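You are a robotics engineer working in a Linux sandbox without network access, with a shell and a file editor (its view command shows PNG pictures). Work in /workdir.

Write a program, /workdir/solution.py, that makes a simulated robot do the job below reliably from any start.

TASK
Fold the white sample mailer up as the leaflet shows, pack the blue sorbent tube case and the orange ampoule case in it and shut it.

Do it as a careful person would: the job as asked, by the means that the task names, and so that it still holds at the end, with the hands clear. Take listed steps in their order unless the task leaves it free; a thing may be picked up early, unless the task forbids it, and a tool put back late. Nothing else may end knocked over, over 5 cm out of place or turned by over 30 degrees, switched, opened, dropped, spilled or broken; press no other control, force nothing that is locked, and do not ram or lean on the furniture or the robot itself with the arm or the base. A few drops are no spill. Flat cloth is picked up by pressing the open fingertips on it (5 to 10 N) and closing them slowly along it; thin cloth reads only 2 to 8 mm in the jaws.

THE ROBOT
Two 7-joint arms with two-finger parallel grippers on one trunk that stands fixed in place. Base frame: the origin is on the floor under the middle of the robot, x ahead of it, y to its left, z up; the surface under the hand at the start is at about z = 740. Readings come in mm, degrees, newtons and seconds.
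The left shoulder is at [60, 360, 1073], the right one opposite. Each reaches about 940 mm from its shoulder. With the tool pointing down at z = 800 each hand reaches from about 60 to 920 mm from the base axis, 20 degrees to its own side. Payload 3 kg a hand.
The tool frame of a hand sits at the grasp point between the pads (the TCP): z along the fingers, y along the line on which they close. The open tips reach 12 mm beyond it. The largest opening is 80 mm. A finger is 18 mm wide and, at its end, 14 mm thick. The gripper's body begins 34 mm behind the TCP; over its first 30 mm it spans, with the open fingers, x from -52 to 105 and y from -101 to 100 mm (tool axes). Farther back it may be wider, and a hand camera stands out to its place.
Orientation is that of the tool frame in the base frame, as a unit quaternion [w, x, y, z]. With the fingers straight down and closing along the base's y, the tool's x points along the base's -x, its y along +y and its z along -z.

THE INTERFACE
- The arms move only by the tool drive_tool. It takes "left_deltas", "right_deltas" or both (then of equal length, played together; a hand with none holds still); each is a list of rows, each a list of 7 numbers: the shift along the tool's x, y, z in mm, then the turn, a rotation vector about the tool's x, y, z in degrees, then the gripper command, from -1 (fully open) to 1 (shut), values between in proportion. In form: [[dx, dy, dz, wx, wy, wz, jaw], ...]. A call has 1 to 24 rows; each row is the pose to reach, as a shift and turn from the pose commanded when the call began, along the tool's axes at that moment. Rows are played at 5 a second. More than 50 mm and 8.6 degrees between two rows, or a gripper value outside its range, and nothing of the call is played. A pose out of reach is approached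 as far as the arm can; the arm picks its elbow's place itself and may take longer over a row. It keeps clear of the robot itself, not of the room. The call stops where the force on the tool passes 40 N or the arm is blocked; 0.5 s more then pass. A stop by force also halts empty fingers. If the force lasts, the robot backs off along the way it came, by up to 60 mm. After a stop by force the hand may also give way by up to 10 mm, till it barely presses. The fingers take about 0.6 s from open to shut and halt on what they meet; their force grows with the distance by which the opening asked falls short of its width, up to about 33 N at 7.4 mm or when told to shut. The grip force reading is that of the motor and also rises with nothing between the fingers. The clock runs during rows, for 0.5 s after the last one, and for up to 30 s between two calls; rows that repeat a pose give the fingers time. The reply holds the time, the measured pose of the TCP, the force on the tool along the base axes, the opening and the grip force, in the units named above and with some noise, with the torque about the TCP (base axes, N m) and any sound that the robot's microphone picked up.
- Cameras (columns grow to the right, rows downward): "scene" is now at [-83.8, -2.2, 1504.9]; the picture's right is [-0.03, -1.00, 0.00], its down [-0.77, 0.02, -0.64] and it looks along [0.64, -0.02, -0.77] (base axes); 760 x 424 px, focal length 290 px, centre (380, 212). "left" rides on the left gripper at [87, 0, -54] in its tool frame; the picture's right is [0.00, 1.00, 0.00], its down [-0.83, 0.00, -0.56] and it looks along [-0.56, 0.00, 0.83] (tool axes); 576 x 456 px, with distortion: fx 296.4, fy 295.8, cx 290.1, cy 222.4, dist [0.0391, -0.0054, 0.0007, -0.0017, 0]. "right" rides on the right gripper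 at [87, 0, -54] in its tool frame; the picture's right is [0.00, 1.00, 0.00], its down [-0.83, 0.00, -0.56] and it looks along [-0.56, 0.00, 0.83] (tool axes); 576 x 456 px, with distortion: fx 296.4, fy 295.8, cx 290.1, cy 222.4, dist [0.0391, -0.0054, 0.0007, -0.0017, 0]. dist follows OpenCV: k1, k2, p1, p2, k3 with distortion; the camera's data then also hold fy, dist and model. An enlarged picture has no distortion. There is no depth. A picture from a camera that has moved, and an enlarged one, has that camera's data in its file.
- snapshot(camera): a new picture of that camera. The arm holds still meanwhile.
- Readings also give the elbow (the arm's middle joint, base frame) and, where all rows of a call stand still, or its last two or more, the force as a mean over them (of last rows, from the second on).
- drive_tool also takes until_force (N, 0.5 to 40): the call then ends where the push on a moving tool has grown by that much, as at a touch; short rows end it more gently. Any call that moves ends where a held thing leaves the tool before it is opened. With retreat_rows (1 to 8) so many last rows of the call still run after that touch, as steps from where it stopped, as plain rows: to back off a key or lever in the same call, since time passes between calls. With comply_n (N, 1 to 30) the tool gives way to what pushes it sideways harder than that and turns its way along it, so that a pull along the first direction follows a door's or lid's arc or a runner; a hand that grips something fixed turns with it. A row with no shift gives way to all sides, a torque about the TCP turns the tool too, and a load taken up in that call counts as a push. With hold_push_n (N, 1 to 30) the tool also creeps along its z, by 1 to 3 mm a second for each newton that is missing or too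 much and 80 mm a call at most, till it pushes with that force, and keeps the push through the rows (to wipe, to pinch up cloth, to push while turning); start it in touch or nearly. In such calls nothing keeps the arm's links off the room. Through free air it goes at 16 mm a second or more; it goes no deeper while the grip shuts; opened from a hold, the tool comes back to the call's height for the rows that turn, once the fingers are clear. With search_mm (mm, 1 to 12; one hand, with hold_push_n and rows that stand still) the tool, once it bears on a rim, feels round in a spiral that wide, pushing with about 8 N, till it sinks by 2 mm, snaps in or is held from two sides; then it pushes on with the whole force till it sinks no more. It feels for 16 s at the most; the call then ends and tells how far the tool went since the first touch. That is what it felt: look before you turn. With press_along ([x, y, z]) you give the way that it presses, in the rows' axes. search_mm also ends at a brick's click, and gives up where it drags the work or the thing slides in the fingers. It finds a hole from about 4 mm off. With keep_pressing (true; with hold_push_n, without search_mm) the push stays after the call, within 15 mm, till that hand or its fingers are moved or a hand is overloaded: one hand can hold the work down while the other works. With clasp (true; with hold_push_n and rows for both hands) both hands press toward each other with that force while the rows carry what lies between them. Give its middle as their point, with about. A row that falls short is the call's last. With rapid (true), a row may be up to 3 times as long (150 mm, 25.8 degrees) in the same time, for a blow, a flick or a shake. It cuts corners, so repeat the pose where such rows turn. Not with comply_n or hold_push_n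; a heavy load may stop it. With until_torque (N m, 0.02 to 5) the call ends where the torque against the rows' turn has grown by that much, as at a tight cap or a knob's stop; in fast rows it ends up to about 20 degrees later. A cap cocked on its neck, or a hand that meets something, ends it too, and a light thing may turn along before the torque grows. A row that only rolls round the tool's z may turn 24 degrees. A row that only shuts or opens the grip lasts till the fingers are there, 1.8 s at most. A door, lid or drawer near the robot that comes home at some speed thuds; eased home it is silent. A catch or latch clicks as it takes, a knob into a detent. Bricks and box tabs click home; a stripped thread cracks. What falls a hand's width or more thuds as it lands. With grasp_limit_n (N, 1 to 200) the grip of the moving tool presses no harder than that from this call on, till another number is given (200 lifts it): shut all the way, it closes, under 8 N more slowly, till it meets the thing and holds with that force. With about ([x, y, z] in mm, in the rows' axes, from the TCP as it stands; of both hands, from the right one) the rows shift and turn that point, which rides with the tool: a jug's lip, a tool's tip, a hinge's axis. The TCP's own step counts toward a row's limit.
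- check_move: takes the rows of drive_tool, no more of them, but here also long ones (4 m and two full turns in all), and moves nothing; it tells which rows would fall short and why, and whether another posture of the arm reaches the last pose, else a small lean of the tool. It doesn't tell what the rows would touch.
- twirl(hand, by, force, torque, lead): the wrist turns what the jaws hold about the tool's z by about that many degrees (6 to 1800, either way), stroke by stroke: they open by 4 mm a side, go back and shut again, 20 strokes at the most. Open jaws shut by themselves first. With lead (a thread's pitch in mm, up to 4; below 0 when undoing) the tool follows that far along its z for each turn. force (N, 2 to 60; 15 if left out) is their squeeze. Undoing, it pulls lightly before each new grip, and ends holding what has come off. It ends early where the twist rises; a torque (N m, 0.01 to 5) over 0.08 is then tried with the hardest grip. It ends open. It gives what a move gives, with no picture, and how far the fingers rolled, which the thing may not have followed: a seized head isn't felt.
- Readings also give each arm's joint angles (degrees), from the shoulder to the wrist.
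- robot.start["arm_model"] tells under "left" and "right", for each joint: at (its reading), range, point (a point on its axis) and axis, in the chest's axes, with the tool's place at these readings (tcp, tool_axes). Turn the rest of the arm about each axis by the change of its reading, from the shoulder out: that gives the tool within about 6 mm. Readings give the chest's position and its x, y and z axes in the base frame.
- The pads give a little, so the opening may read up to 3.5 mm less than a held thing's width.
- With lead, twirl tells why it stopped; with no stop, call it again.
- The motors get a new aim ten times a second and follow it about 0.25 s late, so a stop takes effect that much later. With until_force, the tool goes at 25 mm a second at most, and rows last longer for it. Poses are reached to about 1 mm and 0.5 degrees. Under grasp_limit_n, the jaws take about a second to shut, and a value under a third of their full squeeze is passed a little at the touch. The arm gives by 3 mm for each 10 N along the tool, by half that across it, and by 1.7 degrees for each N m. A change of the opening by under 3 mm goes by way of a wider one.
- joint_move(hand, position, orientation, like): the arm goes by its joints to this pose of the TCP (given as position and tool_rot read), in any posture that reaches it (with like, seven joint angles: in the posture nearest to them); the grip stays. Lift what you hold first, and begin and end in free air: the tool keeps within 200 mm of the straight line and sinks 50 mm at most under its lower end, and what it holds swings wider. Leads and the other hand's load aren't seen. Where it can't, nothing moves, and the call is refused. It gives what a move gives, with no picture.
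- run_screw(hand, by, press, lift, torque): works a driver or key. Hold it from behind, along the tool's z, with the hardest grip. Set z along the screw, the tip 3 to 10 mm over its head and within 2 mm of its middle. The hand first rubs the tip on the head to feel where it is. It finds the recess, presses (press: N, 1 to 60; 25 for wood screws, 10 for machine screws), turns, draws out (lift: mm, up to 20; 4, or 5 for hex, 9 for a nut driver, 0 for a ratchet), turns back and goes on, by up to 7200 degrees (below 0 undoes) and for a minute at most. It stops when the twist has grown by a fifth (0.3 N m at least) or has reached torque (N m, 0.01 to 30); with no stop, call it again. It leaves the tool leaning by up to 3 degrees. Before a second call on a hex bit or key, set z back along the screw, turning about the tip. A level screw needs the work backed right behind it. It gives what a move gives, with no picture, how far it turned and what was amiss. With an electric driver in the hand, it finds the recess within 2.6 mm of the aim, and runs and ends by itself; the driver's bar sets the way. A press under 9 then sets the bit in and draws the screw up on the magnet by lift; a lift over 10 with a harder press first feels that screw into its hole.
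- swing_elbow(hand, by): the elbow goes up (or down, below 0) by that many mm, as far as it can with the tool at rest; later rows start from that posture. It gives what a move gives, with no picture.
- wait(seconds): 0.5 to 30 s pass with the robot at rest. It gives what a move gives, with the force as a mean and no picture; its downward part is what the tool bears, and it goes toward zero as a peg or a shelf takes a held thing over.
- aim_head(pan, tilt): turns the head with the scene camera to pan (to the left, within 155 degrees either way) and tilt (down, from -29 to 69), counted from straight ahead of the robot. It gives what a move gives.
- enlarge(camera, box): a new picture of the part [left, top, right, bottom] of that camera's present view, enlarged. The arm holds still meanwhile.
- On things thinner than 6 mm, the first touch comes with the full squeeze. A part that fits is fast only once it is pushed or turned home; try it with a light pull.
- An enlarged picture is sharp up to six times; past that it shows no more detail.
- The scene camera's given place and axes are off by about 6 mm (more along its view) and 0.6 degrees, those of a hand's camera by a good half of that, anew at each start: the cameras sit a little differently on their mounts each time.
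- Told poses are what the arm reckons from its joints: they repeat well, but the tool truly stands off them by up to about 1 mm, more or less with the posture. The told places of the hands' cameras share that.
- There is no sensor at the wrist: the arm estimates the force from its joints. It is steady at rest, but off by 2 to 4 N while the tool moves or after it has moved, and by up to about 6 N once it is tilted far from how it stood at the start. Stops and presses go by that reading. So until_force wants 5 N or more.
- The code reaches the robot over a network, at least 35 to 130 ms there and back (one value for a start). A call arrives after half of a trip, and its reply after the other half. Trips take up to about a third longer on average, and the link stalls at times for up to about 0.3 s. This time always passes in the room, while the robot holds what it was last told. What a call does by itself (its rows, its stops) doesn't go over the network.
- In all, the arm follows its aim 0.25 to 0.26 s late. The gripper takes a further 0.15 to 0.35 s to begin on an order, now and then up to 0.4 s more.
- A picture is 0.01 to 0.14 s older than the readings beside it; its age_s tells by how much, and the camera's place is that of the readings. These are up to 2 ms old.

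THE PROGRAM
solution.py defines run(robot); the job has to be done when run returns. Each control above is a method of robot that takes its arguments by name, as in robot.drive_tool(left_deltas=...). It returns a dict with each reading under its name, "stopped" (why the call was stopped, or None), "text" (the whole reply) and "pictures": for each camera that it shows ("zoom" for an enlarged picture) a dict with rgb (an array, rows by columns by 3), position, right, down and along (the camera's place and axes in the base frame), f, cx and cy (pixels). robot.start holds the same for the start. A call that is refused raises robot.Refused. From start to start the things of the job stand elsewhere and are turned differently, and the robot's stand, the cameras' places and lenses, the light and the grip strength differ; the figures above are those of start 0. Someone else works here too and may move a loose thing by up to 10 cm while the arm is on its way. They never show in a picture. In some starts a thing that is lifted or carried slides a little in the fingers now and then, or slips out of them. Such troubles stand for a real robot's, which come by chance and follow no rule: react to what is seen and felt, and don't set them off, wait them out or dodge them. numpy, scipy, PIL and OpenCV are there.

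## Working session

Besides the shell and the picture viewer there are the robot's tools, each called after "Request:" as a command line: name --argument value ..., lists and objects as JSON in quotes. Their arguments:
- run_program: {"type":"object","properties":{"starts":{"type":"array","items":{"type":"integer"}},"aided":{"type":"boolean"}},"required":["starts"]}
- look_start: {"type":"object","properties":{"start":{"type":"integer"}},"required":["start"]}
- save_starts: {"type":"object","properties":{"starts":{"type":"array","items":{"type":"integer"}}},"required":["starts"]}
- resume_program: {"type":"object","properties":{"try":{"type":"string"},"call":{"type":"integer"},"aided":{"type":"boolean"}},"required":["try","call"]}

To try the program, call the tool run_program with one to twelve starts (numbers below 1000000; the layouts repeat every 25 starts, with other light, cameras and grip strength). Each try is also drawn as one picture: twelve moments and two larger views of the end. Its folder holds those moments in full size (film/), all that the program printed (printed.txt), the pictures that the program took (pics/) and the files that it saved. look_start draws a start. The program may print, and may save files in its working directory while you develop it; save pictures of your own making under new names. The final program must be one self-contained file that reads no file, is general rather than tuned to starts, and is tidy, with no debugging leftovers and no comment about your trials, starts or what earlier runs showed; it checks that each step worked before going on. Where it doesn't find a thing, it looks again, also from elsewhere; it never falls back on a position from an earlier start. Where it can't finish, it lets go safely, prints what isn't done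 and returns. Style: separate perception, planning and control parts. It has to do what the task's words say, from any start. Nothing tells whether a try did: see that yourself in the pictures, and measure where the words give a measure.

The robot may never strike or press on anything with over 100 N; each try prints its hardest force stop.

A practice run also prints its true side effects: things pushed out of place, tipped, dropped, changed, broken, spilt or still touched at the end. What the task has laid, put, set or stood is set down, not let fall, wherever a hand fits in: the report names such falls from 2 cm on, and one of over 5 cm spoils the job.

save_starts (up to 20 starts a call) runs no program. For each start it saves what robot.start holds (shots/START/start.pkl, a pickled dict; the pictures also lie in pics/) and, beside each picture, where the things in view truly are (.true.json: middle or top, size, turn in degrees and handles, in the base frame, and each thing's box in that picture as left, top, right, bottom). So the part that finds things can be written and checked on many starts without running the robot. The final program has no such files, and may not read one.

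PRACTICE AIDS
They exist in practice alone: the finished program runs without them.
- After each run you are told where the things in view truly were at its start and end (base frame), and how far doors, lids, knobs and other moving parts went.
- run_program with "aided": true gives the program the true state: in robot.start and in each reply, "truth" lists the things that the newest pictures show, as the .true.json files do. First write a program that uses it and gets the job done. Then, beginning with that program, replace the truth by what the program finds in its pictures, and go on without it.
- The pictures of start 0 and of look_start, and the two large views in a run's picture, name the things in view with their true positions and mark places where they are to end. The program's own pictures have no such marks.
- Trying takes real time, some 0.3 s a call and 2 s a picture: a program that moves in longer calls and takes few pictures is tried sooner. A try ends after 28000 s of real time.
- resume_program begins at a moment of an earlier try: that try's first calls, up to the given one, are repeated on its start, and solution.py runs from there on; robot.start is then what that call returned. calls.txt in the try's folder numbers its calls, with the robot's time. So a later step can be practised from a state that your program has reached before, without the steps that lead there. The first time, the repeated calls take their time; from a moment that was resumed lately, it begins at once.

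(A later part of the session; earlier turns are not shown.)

Request:
run_program --starts '[200,201,202,204,205,206,209,210,211,212,222,223]' --aided false

```text
start 200: the program ran to its end; ended at 894 s after 416 calls; force stops 0; side effects: none; picture: runs/064_start200/film.png
truly, at the start (base frame, mm): white sample mailer middle [546.0, -134.0, 741.0], turned -93.0 degrees; blue sorbent tube case middle [584.0, 268.0, 752.0], turned 52.0 degrees; white sample mailer inside top [550.0, -134.0, 743.0], turned -93.0 degrees; orange ampoule case middle [650.0, 215.0, 752.0], turned 52.0 degrees; white sample mailer right outer wall middle [538.0, -257.0, 741.0], turned to -0.0 degrees (shut 90.0, open 0.0); white sample mailer right wall top middle [536.0, -290.0, 741.0], turned to 0.0 degrees (shut 90.0, open 0.0); white sample mailer right inner wall middle [534.0, -322.0, 741.0], turned to 0.0 degrees (shut 90.0, open 0.0); white sample mailer right back ear middle [621.0, -252.0, 741.0], turned to 0.0 degrees (shut 90.0, open 0.0); white sample mailer right front ear middle [457.0, -242.0, 741.0], turned to -0.0 degrees (shut 90.0, open 0.0); white sample mailer back wall middle [629.0, -139.0, 741.0], turned to -0.0 degrees (shut 90.0, open 0.0); white sample mailer front wall middle [462.0, -129.0, 741.0], turned to 0.0 degrees (shut 90.0, open 0.0); white sample mailer right lid wing middle [705.0, -247.0, 741.0], turned to 0.0 degrees (shut 90.0, open 0.0); white sample mailer lid middle [711.0, -144.0, 741.0], turned to -0.0 degrees (shut 90.0, open 0.0); grey post tray middle [617.0, 242.0, 744.0], turned 52.0 degrees; white sample mailer left outer wall middle [553.0, -11.0, 741.0], turned to -0.0 degrees (shut 90.0, open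 0.0); white sample mailer left back ear middle [634.0, -26.0, 741.0], turned to 0.0 degrees (shut 90.0, open 0.0)
truly, at the end (base frame, mm): white sample mailer middle [595.0, -180.0, 741.0], turned -90.0 degrees; blue sorbent tube case middle [599.0, -178.0, 751.0], turned 90.0 degrees; orange ampoule case middle [598.0, -178.0, 767.0], turned 90.0 degrees; white sample mailer right wall top middle [595.0, -270.0, 801.0], turned to 88.4 degrees (shut 90.0, open 0.0); grey post tray middle [617.0, 242.0, 744.0], turned 52.0 degrees; white sample mailer right front ear middle [563.0, -270.0, 771.0], turned to 89.4 degrees (shut 90.0, open 0.0); white sample mailer right outer wall middle [595.0, -274.0, 771.0], turned to 89.5 degrees (shut 90.0, open 0.0); white sample mailer right inner wall middle [595.0, -266.0, 772.0], turned to 90.9 degrees (shut 90.0, open 0.0); white sample mailer right lid wing middle [600.0, -260.0, 777.0], turned to 96.8 degrees (shut 90.0, open 0.0); white sample mailer front wall middle [540.0, -180.0, 771.0], turned to 87.6 degrees (shut 90.0, open 0.0); white sample mailer tuck flap middle [546.0, -180.0, 771.0], turned to 84.2 degrees (shut 90.0, open 0.0); white sample mailer lid middle [600.0, -180.0, 799.0], turned to 94.8 degrees (shut 90.0, open 0.0)
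truly, parts that move: white sample mailer right outer wall turns from 90 (shut) to 0 (open) degrees: -0 at the start, -0.3 to 90.4 on the way, 89.5 at the end; white sample mailer right wall top turns from 90 (shut) to 0 (open) degrees: 0 at the start, -0.5 to 96.6 on the way, 88.4 at the end; white sample mailer right inner wall turns from 90 (shut) to 0 (open) degrees: 0 at the start, 0 to 108 on the way, 90.9 at the end; white sample mailer right back ear turns from 90 (shut) to 0 (open) degrees: 0 at the start, -36 to 146 on the way, 89.4 at the end; white sample mailer right front ear turns from 90 (shut) to 0 (open) degrees: -0 at the start, -9.2 to 149.9 on the way, 89.4 at the end; white sample mailer back wall turns from 90 (shut) to 0 (open) degrees: -0 at the start, -0 to 150 on the way, 86.8 at the end; white sample mailer front wall turns from 90 (shut) to 0 (open) degrees: 0 at the start, 0 to 140.8 on the way, 87.6 at the end; white sample mailer right lid wing turns from 90 (shut) to 0 (open) degrees: 0 at the start, -0.4 to 172 on the way, 96.8 at the end
The mailer is folded, packed and shut.

start 201: the program ran to its end; ended at 883 s after 415 calls; force stops 0; side effects: none; picture: runs/064_start201/film.png
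truly, at the start (base frame, mm): white sample mailer middle [599.0, -113.0, 741.0], turned -38.0 degrees; blue sorbent tube case middle [733.0, 247.0, 752.0], turned 61.0 degrees; white sample mailer inside top [601.0, -110.0, 743.0], turned -38.0 degrees; orange ampoule case middle [807.0, 207.0, 752.0], turned 61.0 degrees; white sample mailer right front ear middle [637.0, -248.0, 741.0], turned to -0.0 degrees (shut 90.0, open 0.0); white sample mailer right outer wall middle [695.0, -190.0, 741.0], turned to -0.0 degrees (shut 90.0, open 0.0); white sample mailer front wall middle [547.0, -178.0, 741.0], turned to 0.0 degrees (shut 90.0, open 0.0); white sample mailer right wall top middle [721.0, -210.0, 741.0], turned to 0.0 degrees (shut 90.0, open 0.0); white sample mailer right inner wall middle [746.0, -230.0, 741.0], turned to 0.0 degrees (shut 90.0, open 0.0); white sample mailer right back ear middle [739.0, -120.0, 741.0], turned to 0.0 degrees (shut 90.0, open 0.0); white sample mailer back wall middle [651.0, -48.0, 741.0], turned to -0.0 degrees (shut 90.0, open 0.0); white sample mailer left front ear middle [459.0, -107.0, 741.0], turned to -0.0 degrees (shut 90.0, open 0.0); white sample mailer left outer wall middle [503.0, -37.0, 741.0], turned to -0.0 degrees (shut 90.0, open 0.0); white sample mailer right lid wing middle [783.0, -48.0, 741.0], turned to 0.0 degrees (shut 90.0, open 0.0); white sample mailer left wall top middle [477.0, -16.0, 741.0], turned to 0.0 degrees (shut 90.0, open 0.0); white sample mailer left back ear middle [561.0, 22.0, 741.0], turned to 0.0 degrees (shut 90.0, open 0.0)
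truly, at the end (base frame, mm): white sample mailer middle [598.0, -184.0, 741.0], turned -92.0 degrees; blue sorbent tube case middle [602.0, -181.0, 751.0], turned 88.0 degrees; orange ampoule case middle [602.0, -180.0, 767.0], turned 88.0 degrees; white sample mailer right wall top middle [595.0, -274.0, 801.0], turned to 88.3 degrees (shut 90.0, open 0.0); white sample mailer right front ear middle [564.0, -273.0, 771.0], turned to 89.4 degrees (shut 90.0, open 0.0); white sample mailer right outer wall middle [595.0, -278.0, 771.0], turned to 89.5 degrees (shut 90.0, open 0.0); white sample mailer right inner wall middle [595.0, -270.0, 772.0], turned to 91.0 degrees (shut 90.0, open 0.0); white sample mailer right lid wing middle [597.0, -263.0, 777.0], turned to 97.6 degrees (shut 90.0, open 0.0); white sample mailer right back ear middle [625.0, -275.0, 770.0], turned to 89.5 degrees (shut 90.0, open 0.0); white sample mailer front wall middle [543.0, -182.0, 771.0], turned to 87.8 degrees (shut 90.0, open 0.0); white sample mailer lid middle [600.0, -184.0, 799.0], turned to 92.2 degrees (shut 90.0, open 0.0); white sample mailer tuck flap middle [548.0, -182.0, 771.0], turned to 87.1 degrees (shut 90.0, open 0.0)
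truly, parts that move: white sample mailer right front ear turns from 90 (shut) to 0 (open) degrees: -0 at the start, -9.6 to 149.6 on the way, 89.4 at the end; white sample mailer right outer wall turns from 90 (shut) to 0 (open) degrees: -0 at the start, -0.1 to 90.4 on the way, 89.5 at the end; white sample mailer front wall turns from 90 (shut) to 0 (open) degrees: 0 at the start, 0 to 141 on the way, 87.8 at the end; white sample mailer right wall top turns from 90 (shut) to 0 (open) degrees: 0 at the start, -0.5 to 97.5 on the way, 88.3 at the end; white sample mailer right inner wall turns from 90 (shut) to 0 (open) degrees: 0 at the start, 0 to 109.5 on the way, 91 at the end; white sample mailer right back ear turns from 90 (shut) to 0 (open) degrees: 0 at the start, -35.5 to 146.8 on the way, 89.5 at the end; white sample mailer back wall turns from 90 (shut) to 0 (open) degrees: -0 at the start, -0 to 149.8 on the way, 88.4 at the end; white sample mailer left front ear turns from 90 (shut) to 0 (open) degrees: -0 at the start, -9.6 to 150.2 on the way, 89.5 at the end
The mailer is folded, packed and shut.

start 202: the program ran to its end; ended at 994 s after 483 calls; force stops 0; side effects: none; picture: runs/064_start202/film.png
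truly, at the start (base frame, mm): white sample mailer middle [743.0, -148.0, 741.0], turned 135.0 degrees; blue sorbent tube case middle [854.0, 158.0, 752.0], turned -109.0 degrees; white sample mailer inside top [740.0, -151.0, 743.0], turned 135.0 degrees; orange ampoule case middle [774.0, 186.0, 752.0], turned -109.0 degrees; white sample mailer tuck flap middle [572.0, -321.0, 741.0], turned to -0.0 degrees (shut 90.0, open 0.0); white sample mailer lid middle [627.0, -265.0, 741.0], turned to -0.0 degrees (shut 90.0, open 0.0); white sample mailer left lid wing middle [700.0, -339.0, 741.0], turned to 0.0 degrees (shut 90.0, open 0.0); white sample mailer right lid wing middle [553.0, -193.0, 741.0], turned to 0.0 degrees (shut 90.0, open 0.0); white sample mailer back wall middle [684.0, -207.0, 741.0], turned to -0.0 degrees (shut 90.0, open 0.0); white sample mailer left back ear middle [766.0, -286.0, 741.0], turned to 0.0 degrees (shut 90.0, open 0.0); white sample mailer right back ear middle [605.0, -126.0, 741.0], turned to 0.0 degrees (shut 90.0, open 0.0); grey post tray middle [814.0, 172.0, 744.0], turned -109.0 degrees; white sample mailer left outer wall middle [831.0, -234.0, 741.0], turned to -0.0 degrees (shut 90.0, open 0.0); white sample mailer right outer wall middle [656.0, -61.0, 741.0], turned to -0.0 degrees (shut 90.0, open 0.0); white sample mailer left wall top middle [854.0, -257.0, 741.0], turned to 0.0 degrees (shut 90.0, open 0.0); white sample mailer right inner wall middle [609.0, -16.0, 741.0], turned to 0.0 degrees (shut 90.0, open 0.0)
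truly, at the end (base frame, mm): white sample mailer middle [593.0, -187.0, 741.0], turned -94.0 degrees; blue sorbent tube case middle [598.0, -185.0, 751.0], turned -94.0 degrees; orange ampoule case middle [597.0, -186.0, 767.0], turned -94.0 degrees; white sample mailer right wall top middle [587.0, -277.0, 801.0], turned to 88.5 degrees (shut 90.0, open 0.0); white sample mailer right front ear middle [555.0, -274.0, 770.0], turned to 89.5 degrees (shut 90.0, open 0.0); white sample mailer right outer wall middle [586.0, -280.0, 771.0], turned to 89.5 degrees (shut 90.0, open 0.0); white sample mailer right inner wall middle [587.0, -273.0, 772.0], turned to 90.8 degrees (shut 90.0, open 0.0); white sample mailer right lid wing middle [590.0, -266.0, 777.0], turned to 97.7 degrees (shut 90.0, open 0.0); white sample mailer right back ear middle [617.0, -279.0, 770.0], turned to 89.5 degrees (shut 90.0, open 0.0); white sample mailer lid middle [595.0, -187.0, 799.0], turned to 92.5 degrees (shut 90.0, open 0.0); white sample mailer front wall middle [538.0, -183.0, 771.0], turned to 88.0 degrees (shut 90.0, open 0.0); white sample mailer tuck flap middle [542.0, -183.0, 771.0], turned to 86.9 degrees (shut 90.0, open 0.0)
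truly, parts that move: white sample mailer tuck flap turns from 90 (shut) to 0 (open) degrees: -0 at the start, -0 to 108.7 on the way, 86.9 at the end; white sample mailer lid turns from 90 (shut) to 0 (open) degrees: -0 at the start, -104.9 to 92.5 on the way, 92.5 at the end; white sample mailer left lid wing turns from 90 (shut) to 0 (open) degrees: 0 at the start, -0.3 to 172 on the way, 97.5 at the end; white sample mailer right lid wing turns from 90 (shut) to 0 (open) degrees: 0 at the start, -0.3 to 172 on the way, 97.7 at the end; white sample mailer back wall turns from 90 (shut) to 0 (open) degrees: -0 at the start, -0 to 148.2 on the way, 89.4 at the end; white sample mailer left back ear turns from 90 (shut) to 0 (open) degrees: 0 at the start, -27.9 to 145.2 on the way, 89.5 at the end; white sample mailer right back ear turns from 90 (shut) to 0 (open) degrees: 0 at the start, -27.9 to 144.8 on the way, 89.5 at the end; white sample mailer left outer wall turns from 90 (shut) to 0 (open) degrees: -0 at the start, -0 to 90.4 on the way, 89.5 at the end
blue case: the left arm was stopped (stopped in row 9 (left hand): the held thing left the tool; the commanded pose is now the )
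lid: the lid catches on its way in
The mailer is folded, packed and shut.

start 204: the program ran to its end; ended at 873 s after 425 calls; force stops 0; side effects: none; picture: runs/064_start204/film.png
truly, at the start (base frame, mm): white sample mailer middle [624.0, -329.0, 741.0], turned -76.0 degrees; blue sorbent tube case middle [772.0, 163.0, 752.0], turned -60.0 degrees; white sample mailer inside top [628.0, -328.0, 743.0], turned -76.0 degrees; orange ampoule case middle [699.0, 122.0, 752.0], turned -60.0 degrees; white sample mailer left front ear middle [516.0, -239.0, 741.0], turned to -0.0 degrees (shut 90.0, open 0.0); white sample mailer front wall middle [543.0, -349.0, 741.0], turned to 0.0 degrees (shut 90.0, open 0.0); white sample mailer left outer wall middle [594.0, -210.0, 741.0], turned to -0.0 degrees (shut 90.0, open 0.0); grey post tray middle [736.0, 143.0, 744.0], turned -60.0 degrees; white sample mailer left wall top middle [585.0, -178.0, 741.0], turned to 0.0 degrees (shut 90.0, open 0.0); white sample mailer left inner wall middle [578.0, -146.0, 741.0], turned to 0.0 degrees (shut 90.0, open 0.0); white sample mailer right front ear middle [572.0, -459.0, 741.0], turned to -0.0 degrees (shut 90.0, open 0.0); white sample mailer left back ear middle [675.0, -198.0, 741.0], turned to 0.0 degrees (shut 90.0, open 0.0); white sample mailer back wall middle [705.0, -308.0, 741.0], turned to -0.0 degrees (shut 90.0, open 0.0); white sample mailer right outer wall middle [654.0, -448.0, 741.0], turned to -0.0 degrees (shut 90.0, open 0.0); white sample mailer right wall top middle [662.0, -480.0, 741.0], turned to 0.0 degrees (shut 90.0, open 0.0); white sample mailer right back ear middle [732.0, -419.0, 741.0], turned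 to 0.0 degrees (shut 90.0, open 0.0)
truly, at the end (base frame, mm): white sample mailer middle [580.0, -142.0, 741.0], turned -90.0 degrees; blue sorbent tube case middle [584.0, -141.0, 751.0], turned -90.0 degrees; white sample mailer inside top [584.0, -142.0, 743.0], turned -90.0 degrees; orange ampoule case middle [585.0, -141.0, 767.0], turned -89.0 degrees; white sample mailer right wall top middle [580.0, -233.0, 801.0], turned to 88.7 degrees (shut 90.0, open 0.0); white sample mailer right front ear middle [549.0, -233.0, 771.0], turned to 89.4 degrees (shut 90.0, open 0.0); white sample mailer right outer wall middle [580.0, -236.0, 771.0], turned to 89.5 degrees (shut 90.0, open 0.0); white sample mailer right inner wall middle [580.0, -229.0, 772.0], turned to 90.6 degrees (shut 90.0, open 0.0); white sample mailer right lid wing middle [584.0, -222.0, 777.0], turned to 96.6 degrees (shut 90.0, open 0.0); white sample mailer front wall middle [525.0, -143.0, 771.0], turned to 87.8 degrees (shut 90.0, open 0.0); white sample mailer lid middle [584.0, -142.0, 799.0], turned to 94.2 degrees (shut 90.0, open 0.0); white sample mailer tuck flap middle [531.0, -143.0, 771.0], turned to 84.8 degrees (shut 90.0, open 0.0)
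truly, parts that move: white sample mailer left front ear turns from 90 (shut) to 0 (open) degrees: -0 at the start, -8.8 to 150.8 on the way, 89.4 at the end; white sample mailer front wall turns from 90 (shut) to 0 (open) degrees: 0 at the start, 0 to 140.7 on the way, 87.8 at the end; white sample mailer left outer wall turns from 90 (shut) to 0 (open) degrees: -0 at the start, -0 to 90.4 on the way, 89.5 at the end; white sample mailer left wall top turns from 90 (shut) to 0 (open) degrees: 0 at the start, 0 to 98.3 on the way, 86.4 at the end; white sample mailer left inner wall turns from 90 (shut) to 0 (open) degrees: 0 at the start, 0 to 98.1 on the way, 92.8 at the end; white sample mailer right front ear turns from 90 (shut) to 0 (open) degrees: -0 at the start, -8.8 to 149.7 on the way, 89.4 at the end; white sample mailer left back ear turns from 90 (shut) to 0 (open) degrees: 0 at the start, -32.2 to 145.7 on the way, 89.4 at the end; white sample mailer back wall turns from 90 (shut) to 0 (open) degrees: -0 at the start, -0 to 149.1 on the way, 86.8 at the end
The mailer is folded, packed and shut.

start 205: the program ran to its end; ended at 884 s after 419 calls; force stops 0; side effects: none; picture: runs/064_start205/film.png
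truly, at the start (base frame, mm): white sample mailer middle [583.0, -155.0, 741.0], turned -101.0 degrees; blue sorbent tube case middle [673.0, 170.0, 752.0], turned -141.0 degrees; white sample mailer inside top [587.0, -156.0, 743.0], turned -101.0 degrees; orange ampoule case middle [621.0, 236.0, 752.0], turned -141.0 degrees; white sample mailer right outer wall middle [559.0, -275.0, 741.0], turned to -0.0 degrees (shut 90.0, open 0.0); white sample mailer front wall middle [502.0, -139.0, 741.0], turned to 0.0 degrees (shut 90.0, open 0.0); white sample mailer back wall middle [665.0, -171.0, 741.0], turned to -0.0 degrees (shut 90.0, open 0.0); white sample mailer right front ear middle [480.0, -250.0, 741.0], turned to -0.0 degrees (shut 90.0, open 0.0); white sample mailer right back ear middle [642.0, -282.0, 741.0], turned to 0.0 degrees (shut 90.0, open 0.0); white sample mailer right wall top middle [553.0, -308.0, 741.0], turned to 0.0 degrees (shut 90.0, open 0.0); grey post tray middle [647.0, 203.0, 744.0], turned -141.0 degrees; white sample mailer right inner wall middle [546.0, -339.0, 741.0], turned to 0.0 degrees (shut 90.0, open 0.0); white sample mailer left outer wall middle [608.0, -34.0, 741.0], turned to -0.0 degrees (shut 90.0, open 0.0); white sample mailer lid middle [746.0, -187.0, 741.0], turned to -0.0 degrees (shut 90.0, open 0.0); white sample mailer left front ear middle [525.0, -27.0, 741.0], turned to -0.0 degrees (shut 90.0, open 0.0); white sample mailer left back ear middle [686.0, -60.0, 741.0], turned to 0.0 degrees (shut 90.0, open 0.0)
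truly, at the end (base frame, mm): white sample mailer middle [603.0, -186.0, 741.0], turned -91.0 degrees; blue sorbent tube case middle [608.0, -185.0, 751.0], turned -91.0 degrees; orange ampoule case middle [608.0, -187.0, 767.0], turned -93.0 degrees; white sample mailer right wall top middle [601.0, -276.0, 801.0], turned to 89.2 degrees (shut 90.0, open 0.0); white sample mailer right front ear middle [570.0, -275.0, 771.0], turned to 89.4 degrees (shut 90.0, open 0.0); white sample mailer right outer wall middle [601.0, -279.0, 771.0], turned to 89.5 degrees (shut 90.0, open 0.0); white sample mailer right inner wall middle [601.0, -272.0, 772.0], turned to 90.1 degrees (shut 90.0, open 0.0); white sample mailer right lid wing middle [606.0, -265.0, 777.0], turned to 96.8 degrees (shut 90.0, open 0.0); grey post tray middle [641.0, 211.0, 744.0], turned -141.0 degrees; white sample mailer front wall middle [548.0, -185.0, 771.0], turned to 87.7 degrees (shut 90.0, open 0.0); white sample mailer tuck flap middle [554.0, -185.0, 771.0], turned to 84.6 degrees (shut 90.0, open 0.0); white sample mailer lid middle [607.0, -186.0, 799.0], turned to 94.4 degrees (shut 90.0, open 0.0)
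truly, parts that move: white sample mailer right outer wall turns from 90 (shut) to 0 (open) degrees: -0 at the start, -0.2 to 90.5 on the way, 89.5 at the end; white sample mailer front wall turns from 90 (shut) to 0 (open) degrees: 0 at the start, 0 to 140.7 on the way, 87.7 at the end; white sample mailer back wall turns from 90 (shut) to 0 (open) degrees: -0 at the start, -0 to 149.2 on the way, 86.7 at the end; white sample mailer right front ear turns from 90 (shut) to 0 (open) degrees: -0 at the start, -8.9 to 150.9 on the way, 89.4 at the end; white sample mailer right back ear turns from 90 (shut) to 0 (open) degrees: 0 at the start, -32.7 to 144.3 on the way, 89.4 at the end; white sample mailer right wall top turns from 90 (shut) to 0 (open) degrees: 0 at the start, -0.6 to 89.8 on the way, 89.2 at the end; white sample mailer right inner wall turns from 90 (shut) to 0 (open) degrees: 0 at the start, 0 to 111 on the way, 90.1 at the end; white sample mailer left outer wall turns from 90 (shut) to 0 (open) degrees: -0 at the start, -0 to 90.4 on the way, 89.5 at the end
The mailer is folded, packed and shut.

start 206: the program ran to its end; ended at 940 s after 440 calls; force stops 0; side effects: none; picture: runs/064_start206/film.png
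truly, at the start (base frame, mm): white sample mailer middle [611.0, -169.0, 741.0], turned -94.0 degrees; blue sorbent tube case middle [616.0, 188.0, 752.0], turned -2.0 degrees; white sample mailer inside top [615.0, -169.0, 743.0], turned -94.0 degrees; orange ampoule case middle [613.0, 104.0, 752.0], turned -2.0 degrees; grey post tray middle [614.0, 146.0, 744.0], turned -2.0 degrees; white sample mailer right outer wall middle [602.0, -292.0, 741.0], turned to -0.0 degrees (shut 90.0, open 0.0); white sample mailer right wall top middle [600.0, -325.0, 741.0], turned to 0.0 degrees (shut 90.0, open 0.0); white sample mailer right back ear middle [685.0, -288.0, 741.0], turned to 0.0 degrees (shut 90.0, open 0.0); white sample mailer right inner wall middle [598.0, -357.0, 741.0], turned to 0.0 degrees (shut 90.0, open 0.0); white sample mailer right front ear middle [521.0, -277.0, 741.0], turned to -0.0 degrees (shut 90.0, open 0.0); white sample mailer back wall middle [694.0, -175.0, 741.0], turned to -0.0 degrees (shut 90.0, open 0.0); white sample mailer right lid wing middle [769.0, -284.0, 741.0], turned to 0.0 degrees (shut 90.0, open 0.0); white sample mailer left inner wall middle [623.0, 19.0, 741.0], turned to 0.0 degrees (shut 90.0, open 0.0); white sample mailer front wall middle [528.0, -164.0, 741.0], turned to 0.0 degrees (shut 90.0, open 0.0); white sample mailer lid middle [776.0, -180.0, 741.0], turned to -0.0 degrees (shut 90.0, open 0.0); white sample mailer left wall top middle [621.0, -14.0, 741.0], turned to 0.0 degrees (shut 90.0, open 0.0)
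truly, at the end (base frame, mm): white sample mailer middle [599.0, -207.0, 741.0], turned -94.0 degrees; blue sorbent tube case middle [604.0, -207.0, 751.0], turned 86.0 degrees; orange ampoule case middle [604.0, -207.0, 767.0], turned 86.0 degrees; white sample mailer right wall top middle [593.0, -297.0, 801.0], turned to 87.4 degrees (shut 90.0, open 0.0); white sample mailer right front ear middle [561.0, -295.0, 771.0], turned to 89.4 degrees (shut 90.0, open 0.0); white sample mailer right outer wall middle [593.0, -300.0, 771.0], turned to 89.5 degrees (shut 90.0, open 0.0); white sample mailer right inner wall middle [593.0, -293.0, 772.0], turned to 91.9 degrees (shut 90.0, open 0.0); white sample mailer right lid wing middle [598.0, -287.0, 777.0], turned to 97.0 degrees (shut 90.0, open 0.0); grey post tray middle [614.0, 146.0, 744.0], turned -2.0 degrees; white sample mailer front wall middle [544.0, -203.0, 771.0], turned to 87.3 degrees (shut 90.0, open 0.0); white sample mailer lid middle [603.0, -207.0, 798.0], turned to 94.7 degrees (shut 90.0, open 0.0); white sample mailer tuck flap middle [550.0, -204.0, 770.0], turned to 84.4 degrees (shut 90.0, open 0.0); white sample mailer back wall middle [654.0, -211.0, 771.0], turned to 87.6 degrees (shut 90.0, open 0.0)
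truly, parts that move: white sample mailer right outer wall turns from 90 (shut) to 0 (open) degrees: -0 at the start, -0.7 to 90.4 on the way, 89.5 at the end; white sample mailer right wall top turns from 90 (shut) to 0 (open) degrees: 0 at the start, -0.4 to 97.2 on the way, 87.4 at the end; white sample mailer right back ear turns from 90 (shut) to 0 (open) degrees: 0 at the start, -32.9 to 144.6 on the way, 89.4 at the end; white sample mailer right inner wall turns from 90 (shut) to 0 (open) degrees: 0 at the start, 0 to 108.7 on the way, 91.9 at the end; white sample mailer right front ear turns from 90 (shut) to 0 (open) degrees: -0 at the start, -7.8 to 150.9 on the way, 89.4 at the end; white sample mailer back wall turns from 90 (shut) to 0 (open) degrees: -0 at the start, -0.2 to 149.3 on the way, 87.6 at the end; white sample mailer right lid wing turns from 90 (shut) to 0 (open) degrees: 0 at the start, -0.4 to 172 on the way, 97 at the end; white sample mailer left inner wall turns from 90 (shut) to 0 (open) degrees: 0 at the start, 0 to 94.1 on the way, 91.6 at the end
The mailer is folded, packed and shut.

start 209: the program ran to its end; ended at 950 s after 447 calls; force stops 0; side effects: none; picture: runs/064_start209/film.png
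truly, at the start (base frame, mm): white sample mailer middle [589.0, -195.0, 741.0], turned -106.0 degrees; blue sorbent tube case middle [642.0, 120.0, 752.0], turned -73.0 degrees; white sample mailer inside top [593.0, -196.0, 743.0], turned -106.0 degrees; orange ampoule case middle [561.0, 95.0, 752.0], turned -73.0 degrees; white sample mailer right outer wall middle [555.0, -314.0, 741.0], turned to -0.0 degrees (shut 90.0, open 0.0); white sample mailer right wall top middle [547.0, -345.0, 741.0], turned to 0.0 degrees (shut 90.0, open 0.0); white sample mailer right inner wall middle [538.0, -376.0, 741.0], turned to 0.0 degrees (shut 90.0, open 0.0); white sample mailer right back ear middle [637.0, -327.0, 741.0], turned to 0.0 degrees (shut 90.0, open 0.0); white sample mailer right front ear middle [479.0, -282.0, 741.0], turned to -0.0 degrees (shut 90.0, open 0.0); grey post tray middle [602.0, 108.0, 744.0], turned -73.0 degrees; white sample mailer back wall middle [669.0, -218.0, 741.0], turned to -0.0 degrees (shut 90.0, open 0.0); white sample mailer front wall middle [509.0, -173.0, 741.0], turned to 0.0 degrees (shut 90.0, open 0.0); white sample mailer right lid wing middle [721.0, -340.0, 741.0], turned to 0.0 degrees (shut 90.0, open 0.0); white sample mailer left inner wall middle [639.0, -14.0, 741.0], turned to 0.0 degrees (shut 90.0, open 0.0); white sample mailer left wall top middle [631.0, -45.0, 741.0], turned to 0.0 degrees (shut 90.0, open 0.0); white sample mailer lid middle [748.0, -240.0, 741.0], turned to -0.0 degrees (shut 90.0, open 0.0)
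truly, at the end (base frame, mm): white sample mailer middle [580.0, -142.0, 741.0], turned -90.0 degrees; blue sorbent tube case middle [585.0, -142.0, 751.0], turned -90.0 degrees; white sample mailer inside top [584.0, -142.0, 743.0], turned -90.0 degrees; orange ampoule case middle [585.0, -141.0, 767.0], turned -90.0 degrees; white sample mailer right wall top middle [580.0, -232.0, 801.0], turned to 87.0 degrees (shut 90.0, open 0.0); white sample mailer right front ear middle [548.0, -232.0, 771.0], turned to 89.4 degrees (shut 90.0, open 0.0); white sample mailer right outer wall middle [580.0, -235.0, 771.0], turned to 89.5 degrees (shut 90.0, open 0.0); white sample mailer right inner wall middle [580.0, -228.0, 772.0], turned to 92.3 degrees (shut 90.0, open 0.0); white sample mailer right lid wing middle [585.0, -221.0, 777.0], turned to 97.3 degrees (shut 90.0, open 0.0); grey post tray middle [602.0, 108.0, 744.0], turned -73.0 degrees; white sample mailer front wall middle [525.0, -142.0, 771.0], turned to 87.4 degrees (shut 90.0, open 0.0); white sample mailer lid middle [585.0, -142.0, 799.0], turned to 95.3 degrees (shut 90.0, open 0.0); white sample mailer tuck flap middle [531.0, -142.0, 771.0], turned to 83.7 degrees (shut 90.0, open 0.0)
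truly, parts that move: white sample mailer right outer wall turns from 90 (shut) to 0 (open) degrees: -0 at the start, -0.3 to 90.5 on the way, 89.5 at the end; white sample mailer right wall top turns from 90 (shut) to 0 (open) degrees: 0 at the start, -0.5 to 88.9 on the way, 87 at the end; white sample mailer right inner wall turns from 90 (shut) to 0 (open) degrees: 0 at the start, 0 to 109.2 on the way, 92.3 at the end; white sample mailer right back ear turns from 90 (shut) to 0 (open) degrees: 0 at the start, -29.8 to 143 on the way, 89.4 at the end; white sample mailer right front ear turns from 90 (shut) to 0 (open) degrees: -0 at the start, -8.5 to 149.1 on the way, 89.4 at the end; white sample mailer back wall turns from 90 (shut) to 0 (open) degrees: -0 at the start, -0 to 148.6 on the way, 83.7 at the end; white sample mailer front wall turns from 90 (shut) to 0 (open) degrees: 0 at the start, 0 to 140.5 on the way, 87.4 at the end; white sample mailer right lid wing turns from 90 (shut) to 0 (open) degrees: 0 at the start, -0.5 to 172 on the way, 97.3 at the end
The mailer is folded, packed and shut.

start 210: the program ran to its end; ended at 852 s after 400 calls; force stops 0; side effects: none; picture: runs/064_start210/film.png
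truly, at the start (base frame, mm): white sample mailer middle [654.0, -156.0, 741.0], turned 167.0 degrees; blue sorbent tube case middle [716.0, 184.0, 752.0], turned 71.0 degrees; white sample mailer inside top [653.0, -160.0, 743.0], turned 167.0 degrees; orange ampoule case middle [796.0, 157.0, 752.0], turned 71.0 degrees; white sample mailer lid middle [617.0, -318.0, 741.0], turned to -0.0 degrees (shut 90.0, open 0.0); white sample mailer tuck flap middle [600.0, -394.0, 741.0], turned to -0.0 degrees (shut 90.0, open 0.0); white sample mailer right lid wing middle [516.0, -295.0, 741.0], turned to 0.0 degrees (shut 90.0, open 0.0); white sample mailer back wall middle [635.0, -238.0, 741.0], turned to -0.0 degrees (shut 90.0, open 0.0); white sample mailer left lid wing middle [718.0, -341.0, 741.0], turned to 0.0 degrees (shut 90.0, open 0.0); white sample mailer right back ear middle [525.0, -211.0, 741.0], turned to 0.0 degrees (shut 90.0, open 0.0); white sample mailer left back ear middle [746.0, -261.0, 741.0], turned to 0.0 degrees (shut 90.0, open 0.0); white sample mailer right outer wall middle [534.0, -129.0, 741.0], turned to -0.0 degrees (shut 90.0, open 0.0); white sample mailer left outer wall middle [773.0, -183.0, 741.0], turned to -0.0 degrees (shut 90.0, open 0.0); white sample mailer right wall top middle [502.0, -122.0, 741.0], turned to 0.0 degrees (shut 90.0, open 0.0); white sample mailer left wall top middle [806.0, -191.0, 741.0], turned to 0.0 degrees (shut 90.0, open 0.0); white sample mailer right inner wall middle [470.0, -114.0, 741.0], turned to 0.0 degrees (shut 90.0, open 0.0)
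truly, at the end (base frame, mm): white sample mailer middle [597.0, -184.0, 741.0], turned -90.0 degrees; white sample mailer right wall top middle [597.0, -274.0, 801.0], turned to 88.3 degrees (shut 90.0, open 0.0); white sample mailer right front ear middle [566.0, -274.0, 771.0], turned to 89.4 degrees (shut 90.0, open 0.0); white sample mailer right outer wall middle [597.0, -278.0, 771.0], turned to 89.5 degrees (shut 90.0, open 0.0); white sample mailer right inner wall middle [597.0, -270.0, 772.0], turned to 91.0 degrees (shut 90.0, open 0.0); white sample mailer right lid wing middle [602.0, -263.0, 777.0], turned to 97.3 degrees (shut 90.0, open 0.0); white sample mailer front wall middle [542.0, -184.0, 771.0], turned to 87.5 degrees (shut 90.0, open 0.0); white sample mailer tuck flap middle [548.0, -184.0, 771.0], turned to 84.7 degrees (shut 90.0, open 0.0); white sample mailer lid middle [601.0, -184.0, 799.0], turned to 94.4 degrees (shut 90.0, open 0.0)
truly, parts that move: white sample mailer lid turns from 90 (shut) to 0 (open) degrees: -0 at the start, -105 to 94.4 on the way, 94.4 at the end; white sample mailer tuck flap turns from 90 (shut) to 0 (open) degrees: -0 at the start, -0 to 108.9 on the way, 84.7 at the end; white sample mailer right lid wing turns from 90 (shut) to 0 (open) degrees: 0 at the start, -0.4 to 172 on the way, 97.3 at the end; white sample mailer back wall turns from 90 (shut) to 0 (open) degrees: -0 at the start, -0 to 148.8 on the way, 87 at the end; white sample mailer left lid wing turns from 90 (shut) to 0 (open) degrees: 0 at the start, -0.2 to 172 on the way, 96.6 at the end; white sample mailer right back ear turns from 90 (shut) to 0 (open) degrees: 0 at the start, -30.9 to 143.8 on the way, 89.4 at the end; white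 sample mailer left back ear turns from 90 (shut) to 0 (open) degrees: 0 at the start, -30.9 to 145.4 on the way, 89.4 at the end; white sample mailer right outer wall turns from 90 (shut) to 0 (open) degrees: -0 at the start, -0.2 to 90.5 on the way, 89.5 at the end
The mailer is folded, packed and shut.

start 211: the program ran to its end; ended at 1027 s after 496 calls; force stops 0; side effects: none; picture: runs/064_start211/film.png
truly, at the start (base frame, mm): white sample mailer middle [608.0, -311.0, 741.0], turned -167.0 degrees; blue sorbent tube case middle [604.0, 18.0, 752.0], turned -43.0 degrees; white sample mailer inside top [609.0, -315.0, 743.0], turned -167.0 degrees; orange ampoule case middle [546.0, -43.0, 752.0], turned -43.0 degrees; white sample mailer right inner wall middle [425.0, -354.0, 741.0], turned to -0.0 degrees (shut 90.0, open 0.0); grey post tray middle [575.0, -12.0, 744.0], turned -43.0 degrees; white sample mailer right wall top middle [456.0, -347.0, 741.0], turned to -0.0 degrees (shut 90.0, open 0.0); white sample mailer right outer wall middle [488.0, -339.0, 741.0], turned to -0.0 degrees (shut 90.0, open 0.0); white sample mailer right back ear middle [517.0, -417.0, 741.0], turned to 0.0 degrees (shut 90.0, open 0.0); white sample mailer right front ear middle [479.0, -257.0, 741.0], turned to -0.0 degrees (shut 90.0, open 0.0); white sample mailer right lid wing middle [546.0, -496.0, 741.0], turned to 0.0 degrees (shut 90.0, open 0.0); white sample mailer back wall middle [627.0, -392.0, 741.0], turned to -0.0 degrees (shut 90.0, open 0.0); white sample mailer front wall middle [589.0, -230.0, 741.0], turned to 0.0 degrees (shut 90.0, open 0.0); white sample mailer lid middle [646.0, -472.0, 741.0], turned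 to -0.0 degrees (shut 90.0, open 0.0); white sample mailer left front ear middle [700.0, -205.0, 741.0], turned to -0.0 degrees (shut 90.0, open 0.0); white sample mailer tuck flap middle [665.0, -548.0, 741.0], turned to -0.0 degrees (shut 90.0, open 0.0)
truly, at the end (base frame, mm): white sample mailer middle [539.0, -266.0, 741.0], turned -99.0 degrees; blue sorbent tube case middle [544.0, -269.0, 751.0], turned -98.0 degrees; orange ampoule case middle [543.0, -269.0, 767.0], turned -98.0 degrees; white sample mailer right wall top middle [525.0, -355.0, 801.0], turned to 86.0 degrees (shut 90.0, open 0.0); white sample mailer right front ear middle [494.0, -351.0, 770.0], turned to 89.4 degrees (shut 90.0, open 0.0); white sample mailer right outer wall middle [525.0, -359.0, 771.0], turned to 89.5 degrees (shut 90.0, open 0.0); white sample mailer right inner wall middle [526.0, -352.0, 772.0], turned to 93.3 degrees (shut 90.0, open 0.0); white sample mailer right lid wing middle [533.0, -346.0, 777.0], turned to 96.8 degrees (shut 90.0, open 0.0); white sample mailer lid middle [544.0, -267.0, 798.0], turned to 95.9 degrees (shut 90.0, open 0.0); white sample mailer front wall middle [484.0, -258.0, 771.0], turned to 88.0 degrees (shut 90.0, open 0.0); white sample mailer tuck flap middle [490.0, -259.0, 770.0], turned to 83.0 degrees (shut 90.0, open 0.0); white sample mailer back wall middle [594.0, -274.0, 771.0], turned to 86.2 degrees (shut 90.0, open 0.0); white sample mailer left wall top middle [552.0, -177.0, 801.0], turned to 85.8 degrees (shut 90.0, open 0.0); white sample mailer left lid wing middle [556.0, -188.0, 777.0], turned to 96.6 degrees (shut 90.0, open 0.0); white sample mailer left front ear middle [521.0, -172.0, 770.0], turned to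 89.4 degrees (shut 90.0, open 0.0); white sample mailer left inner wall middle [552.0, -181.0, 772.0], turned to 93.5 degrees (shut 90.0, open 0.0)
truly, parts that move: white sample mailer right inner wall turns from 90 (shut) to 0 (open) degrees: -0 at the start, -0 to 109.1 on the way, 93.3 at the end; white sample mailer right wall top turns from 90 (shut) to 0 (open) degrees: -0 at the start, -0.7 to 86.9 on the way, 86 at the end; white sample mailer right outer wall turns from 90 (shut) to 0 (open) degrees: -0 at the start, -0 to 90.4 on the way, 89.5 at the end; white sample mailer right back ear turns from 90 (shut) to 0 (open) degrees: 0 at the start, -28.4 to 143.7 on the way, 89.4 at the end; white sample mailer right front ear turns from 90 (shut) to 0 (open) degrees: -0 at the start, -10.4 to 150.4 on the way, 89.4 at the end; white sample mailer right lid wing turns from 90 (shut) to 0 (open) degrees: 0 at the start, -0.3 to 172 on the way, 96.8 at the end; white sample mailer back wall turns from 90 (shut) to 0 (open) degrees: -0 at the start, -0.1 to 148.3 on the way, 86.2 at the end; white sample mailer front wall turns from 90 (shut) to 0 (open) degrees: 0 at the start, 0 to 141.4 on the way, 88 at the end
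The mailer is folded, packed and shut.

start 212: the program ran to its end; ended at 916 s after 435 calls; force stops 0; side effects: none; picture: runs/064_start212/film.png
truly, at the start (base frame, mm): white sample mailer middle [565.0, -275.0, 741.0], turned -46.0 degrees; blue sorbent tube case middle [511.0, 80.0, 752.0], turned 150.0 degrees; white sample mailer inside top [568.0, -272.0, 743.0], turned -46.0 degrees; orange ampoule case middle [552.0, 153.0, 752.0], turned 150.0 degrees; white sample mailer front wall middle [505.0, -333.0, 741.0], turned to 0.0 degrees (shut 90.0, open 0.0); white sample mailer left front ear middle [427.0, -250.0, 741.0], turned to -0.0 degrees (shut 90.0, open 0.0); white sample mailer left outer wall middle [479.0, -186.0, 741.0], turned to -0.0 degrees (shut 90.0, open 0.0); white sample mailer left wall top middle [457.0, -163.0, 741.0], turned to 0.0 degrees (shut 90.0, open 0.0); white sample mailer right front ear middle [585.0, -414.0, 741.0], turned to -0.0 degrees (shut 90.0, open 0.0); white sample mailer left inner wall middle [434.0, -140.0, 741.0], turned to 0.0 degrees (shut 90.0, open 0.0); white sample mailer back wall middle [625.0, -217.0, 741.0], turned to -0.0 degrees (shut 90.0, open 0.0); white sample mailer right outer wall middle [651.0, -363.0, 741.0], turned to -0.0 degrees (shut 90.0, open 0.0); white sample mailer left back ear middle [545.0, -136.0, 741.0], turned to 0.0 degrees (shut 90.0, open 0.0); grey post tray middle [532.0, 117.0, 744.0], turned 150.0 degrees; white sample mailer right wall top middle [673.0, -387.0, 741.0], turned to 0.0 degrees (shut 90.0, open 0.0); white sample mailer right back ear middle [703.0, -299.0, 741.0], turned to 0.0 degrees (shut 90.0, open 0.0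)
truly, at the end (base frame, mm): white sample mailer middle [543.0, -162.0, 741.0], turned -90.0 degrees; blue sorbent tube case middle [547.0, -160.0, 751.0], turned 90.0 degrees; white sample mailer inside top [547.0, -162.0, 743.0], turned -90.0 degrees; orange ampoule case middle [546.0, -161.0, 767.0], turned 91.0 degrees; white sample mailer right wall top middle [544.0, -252.0, 801.0], turned to 88.6 degrees (shut 90.0, open 0.0); white sample mailer right front ear middle [513.0, -252.0, 771.0], turned to 89.4 degrees (shut 90.0, open 0.0); white sample mailer right outer wall middle [544.0, -255.0, 771.0], turned to 89.5 degrees (shut 90.0, open 0.0); white sample mailer right inner wall middle [544.0, -248.0, 772.0], turned to 90.7 degrees (shut 90.0, open 0.0); white sample mailer right lid wing middle [549.0, -241.0, 777.0], turned to 96.7 degrees (shut 90.0, open 0.0); grey post tray middle [532.0, 117.0, 744.0], turned 150.0 degrees; white sample mailer right back ear middle [576.0, -252.0, 771.0], turned to 89.4 degrees (shut 90.0, open 0.0); white sample mailer lid middle [548.0, -162.0, 799.0], turned to 94.5 degrees (shut 90.0, open 0.0); white sample mailer front wall middle [488.0, -162.0, 771.0], turned to 87.7 degrees (shut 90.0, open 0.0); white sample mailer tuck flap middle [494.0, -162.0, 771.0], turned to 84.5 degrees (shut 90.0, open 0.0)
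truly, parts that move: white sample mailer front wall turns from 90 (shut) to 0 (open) degrees: 0 at the start, 0 to 140.7 on the way, 87.7 at the end; white sample mailer left front ear turns from 90 (shut) to 0 (open) degrees: -0 at the start, -9 to 150.1 on the way, 89.4 at the end; white sample mailer left outer wall turns from 90 (shut) to 0 (open) degrees: -0 at the start, -0 to 90.4 on the way, 89.5 at the end; white sample mailer left wall top turns from 90 (shut) to 0 (open) degrees: 0 at the start, 0 to 98.9 on the way, 86.7 at the end; white sample mailer right front ear turns from 90 (shut) to 0 (open) degrees: -0 at the start, -9 to 150.1 on the way, 89.4 at the end; white sample mailer left inner wall turns from 90 (shut) to 0 (open) degrees: 0 at the start, 0 to 107.3 on the way, 92.6 at the end; white sample mailer back wall turns from 90 (shut) to 0 (open) degrees: -0 at the start, -0 to 149.2 on the way, 83.9 at the end; white sample mailer right outer wall turns from 90 (shut) to 0 (open) degrees: -0 at the start, -0.4 to 90.4 on the way, 89.5 at the end
The mailer is folded, packed and shut.

start 222: the program ran to its end; ended at 941 s after 459 calls; force stops 0; side effects: none; picture: runs/064_start222/film.png
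truly, at the start (base frame, mm): white sample mailer middle [621.0, -141.0, 741.0], turned -175.0 degrees; blue sorbent tube case middle [659.0, 67.0, 752.0], turned 173.0 degrees; white sample mailer inside top [622.0, -145.0, 743.0], turned -175.0 degrees; orange ampoule case middle [669.0, 151.0, 752.0], turned 173.0 degrees; white sample mailer right back ear middle [515.0, -233.0, 741.0], turned to 0.0 degrees (shut 90.0, open 0.0); white sample mailer back wall middle [629.0, -224.0, 741.0], turned to -0.0 degrees (shut 90.0, open 0.0); white sample mailer right lid wing middle [533.0, -316.0, 741.0], turned to 0.0 degrees (shut 90.0, open 0.0); white sample mailer right outer wall middle [499.0, -152.0, 741.0], turned to -0.0 degrees (shut 90.0, open 0.0); white sample mailer right wall top middle [466.0, -155.0, 741.0], turned to 0.0 degrees (shut 90.0, open 0.0); white sample mailer lid middle [636.0, -306.0, 741.0], turned to -0.0 degrees (shut 90.0, open 0.0); white sample mailer right inner wall middle [434.0, -158.0, 741.0], turned to 0.0 degrees (shut 90.0, open 0.0); white sample mailer right front ear middle [501.0, -69.0, 741.0], turned to -0.0 degrees (shut 90.0, open 0.0); white sample mailer front wall middle [614.0, -58.0, 741.0], turned to 0.0 degrees (shut 90.0, open 0.0); white sample mailer tuck flap middle [643.0, -384.0, 741.0], turned to -0.0 degrees (shut 90.0, open 0.0); white sample mailer left back ear middle [742.0, -213.0, 741.0], turned to 0.0 degrees (shut 90.0, open 0.0); grey post tray middle [664.0, 109.0, 744.0], turned 173.0 degrees
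truly, at the end (base frame, mm): white sample mailer middle [560.0, -143.0, 741.0], turned -89.0 degrees; blue sorbent tube case middle [565.0, -142.0, 751.0], turned -89.0 degrees; orange ampoule case middle [565.0, -143.0, 767.0], turned 91.0 degrees; white sample mailer right wall top middle [561.0, -233.0, 801.0], turned to 88.9 degrees (shut 90.0, open 0.0); white sample mailer right front ear middle [530.0, -233.0, 771.0], turned to 89.4 degrees (shut 90.0, open 0.0); white sample mailer right outer wall middle [561.0, -236.0, 771.0], turned to 89.5 degrees (shut 90.0, open 0.0); white sample mailer right inner wall middle [561.0, -229.0, 772.0], turned to 90.4 degrees (shut 90.0, open 0.0); white sample mailer right lid wing middle [566.0, -222.0, 777.0], turned to 96.5 degrees (shut 90.0, open 0.0); white sample mailer lid middle [565.0, -142.0, 798.0], turned to 95.5 degrees (shut 90.0, open 0.0); white sample mailer front wall middle [505.0, -143.0, 771.0], turned to 87.8 degrees (shut 90.0, open 0.0); grey post tray middle [664.0, 109.0, 744.0], turned 173.0 degrees; white sample mailer tuck flap middle [511.0, -143.0, 770.0], turned to 83.6 degrees (shut 90.0, open 0.0)
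truly, parts that move: white sample mailer right back ear turns from 90 (shut) to 0 (open) degrees: 0 at the start, -32.6 to 143.6 on the way, 89.4 at the end; white sample mailer back wall turns from 90 (shut) to 0 (open) degrees: -0 at the start, -0 to 149.2 on the way, 83.9 at the end; white sample mailer right lid wing turns from 90 (shut) to 0 (open) degrees: 0 at the start, -0.3 to 172 on the way, 96.5 at the end; white sample mailer right outer wall turns from 90 (shut) to 0 (open) degrees: -0 at the start, -0.1 to 90.5 on the way, 89.5 at the end; white sample mailer right wall top turns from 90 (shut) to 0 (open) degrees: 0 at the start, -0.6 to 89.6 on the way, 88.9 at the end; white sample mailer lid turns from 90 (shut) to 0 (open) degrees: -0 at the start, -105.1 to 95.5 on the way, 95.5 at the end; white sample mailer right inner wall turns from 90 (shut) to 0 (open) degrees: 0 at the start, 0 to 107.4 on the way, 90.4 at the end; white sample mailer right front ear turns from 90 (shut) to 0 (open) degrees: -0 at the start, -9 to 151.3 on the way, 89.4 at the end
blue case: the left arm was stopped (stopped in row 2 (left hand): the force on the tool changed by as much as was asked; the c)
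The mailer is folded, packed and shut.

start 223: the program ran to its end; ended at 942 s after 445 calls; force stops 0; side effects: none; picture: runs/064_start223/film.png
truly, at the start (base frame, mm): white sample mailer middle [501.0, -98.0, 741.0], turned -86.0 degrees; blue sorbent tube case middle [554.0, 243.0, 752.0], turned -80.0 degrees; white sample mailer inside top [505.0, -98.0, 743.0], turned -86.0 degrees; orange ampoule case middle [471.0, 229.0, 752.0], turned -80.0 degrees; grey post tray middle [513.0, 236.0, 744.0], turned -80.0 degrees; white sample mailer left inner wall middle [489.0, 89.0, 741.0], turned to 0.0 degrees (shut 90.0, open 0.0); white sample mailer left wall top middle [491.0, 57.0, 741.0], turned to 0.0 degrees (shut 90.0, open 0.0); white sample mailer left outer wall middle [493.0, 24.0, 741.0], turned to -0.0 degrees (shut 90.0, open 0.0); white sample mailer right lid wing middle [674.0, -191.0, 741.0], turned to 0.0 degrees (shut 90.0, open 0.0); white sample mailer left front ear middle [412.0, 9.0, 741.0], turned to -0.0 degrees (shut 90.0, open 0.0); white sample mailer left back ear middle [576.0, 20.0, 741.0], turned to 0.0 degrees (shut 90.0, open 0.0); white sample mailer right back ear middle [591.0, -206.0, 741.0], turned to 0.0 degrees (shut 90.0, open 0.0); white sample mailer lid middle [666.0, -87.0, 741.0], turned to -0.0 degrees (shut 90.0, open 0.0); white sample mailer back wall middle [585.0, -93.0, 741.0], turned to -0.0 degrees (shut 90.0, open 0.0); white sample mailer right outer wall middle [509.0, -221.0, 741.0], turned to -0.0 degrees (shut 90.0, open 0.0); white sample mailer right wall top middle [512.0, -254.0, 741.0], turned to 0.0 degrees (shut 90.0, open 0.0)
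truly, at the end (base frame, mm): white sample mailer middle [555.0, -225.0, 741.0], turned -94.0 degrees; blue sorbent tube case middle [559.0, -223.0, 751.0], turned -93.0 degrees; orange ampoule case middle [558.0, -224.0, 767.0], turned -93.0 degrees; white sample mailer right wall top middle [549.0, -315.0, 801.0], turned to 87.1 degrees (shut 90.0, open 0.0); grey post tray middle [513.0, 236.0, 744.0], turned -80.0 degrees; white sample mailer right front ear middle [518.0, -313.0, 771.0], turned to 89.4 degrees (shut 90.0, open 0.0); white sample mailer right outer wall middle [549.0, -318.0, 771.0], turned to 89.5 degrees (shut 90.0, open 0.0); white sample mailer right inner wall middle [549.0, -311.0, 772.0], turned to 92.2 degrees (shut 90.0, open 0.0); white sample mailer right lid wing middle [552.0, -304.0, 778.0], turned to 97.0 degrees (shut 90.0, open 0.0); white sample mailer lid middle [557.0, -225.0, 799.0], turned to 92.7 degrees (shut 90.0, open 0.0); white sample mailer front wall middle [500.0, -221.0, 771.0], turned to 87.5 degrees (shut 90.0, open 0.0); white sample mailer tuck flap middle [504.0, -222.0, 771.0], turned to 86.6 degrees (shut 90.0, open 0.0); white sample mailer back wall middle [609.0, -228.0, 771.0], turned to 89.0 degrees (shut 90.0, open 0.0); white sample mailer left wall top middle [560.0, -135.0, 801.0], turned to 87.3 degrees (shut 90.0, open 0.0); white sample mailer left lid wing middle [562.0, -146.0, 778.0], turned to 97.1 degrees (shut 90.0, open 0.0)
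truly, parts that move: white sample mailer left inner wall turns from 90 (shut) to 0 (open) degrees: 0 at the start, 0 to 108.3 on the way, 92 at the end; white sample mailer left wall top turns from 90 (shut) to 0 (open) degrees: 0 at the start, 0 to 99 on the way, 87.3 at the end; white sample mailer left outer wall turns from 90 (shut) to 0 (open) degrees: -0 at the start, -0 to 90.4 on the way, 89.5 at the end; white sample mailer right lid wing turns from 90 (shut) to 0 (open) degrees: 0 at the start, -0.3 to 172 on the way, 97 at the end; white sample mailer left front ear turns from 90 (shut) to 0 (open) degrees: -0 at the start, -10.7 to 148.8 on the way, 89.4 at the end; white sample mailer left back ear turns from 90 (shut) to 0 (open) degrees: 0 at the start, -31 to 143.9 on the way, 89.5 at the end; white sample mailer right back ear turns from 90 (shut) to 0 (open) degrees: 0 at the start, -31 to 147 on the way, 89.5 at the end; white sample mailer lid turns from 90 (shut) to 0 (open) degrees: -0 at the start, -104.3 to 92.7 on the way, 92.7 at the end
lid: the lid catches on its way in
The mailer is folded, packed and shut.
```

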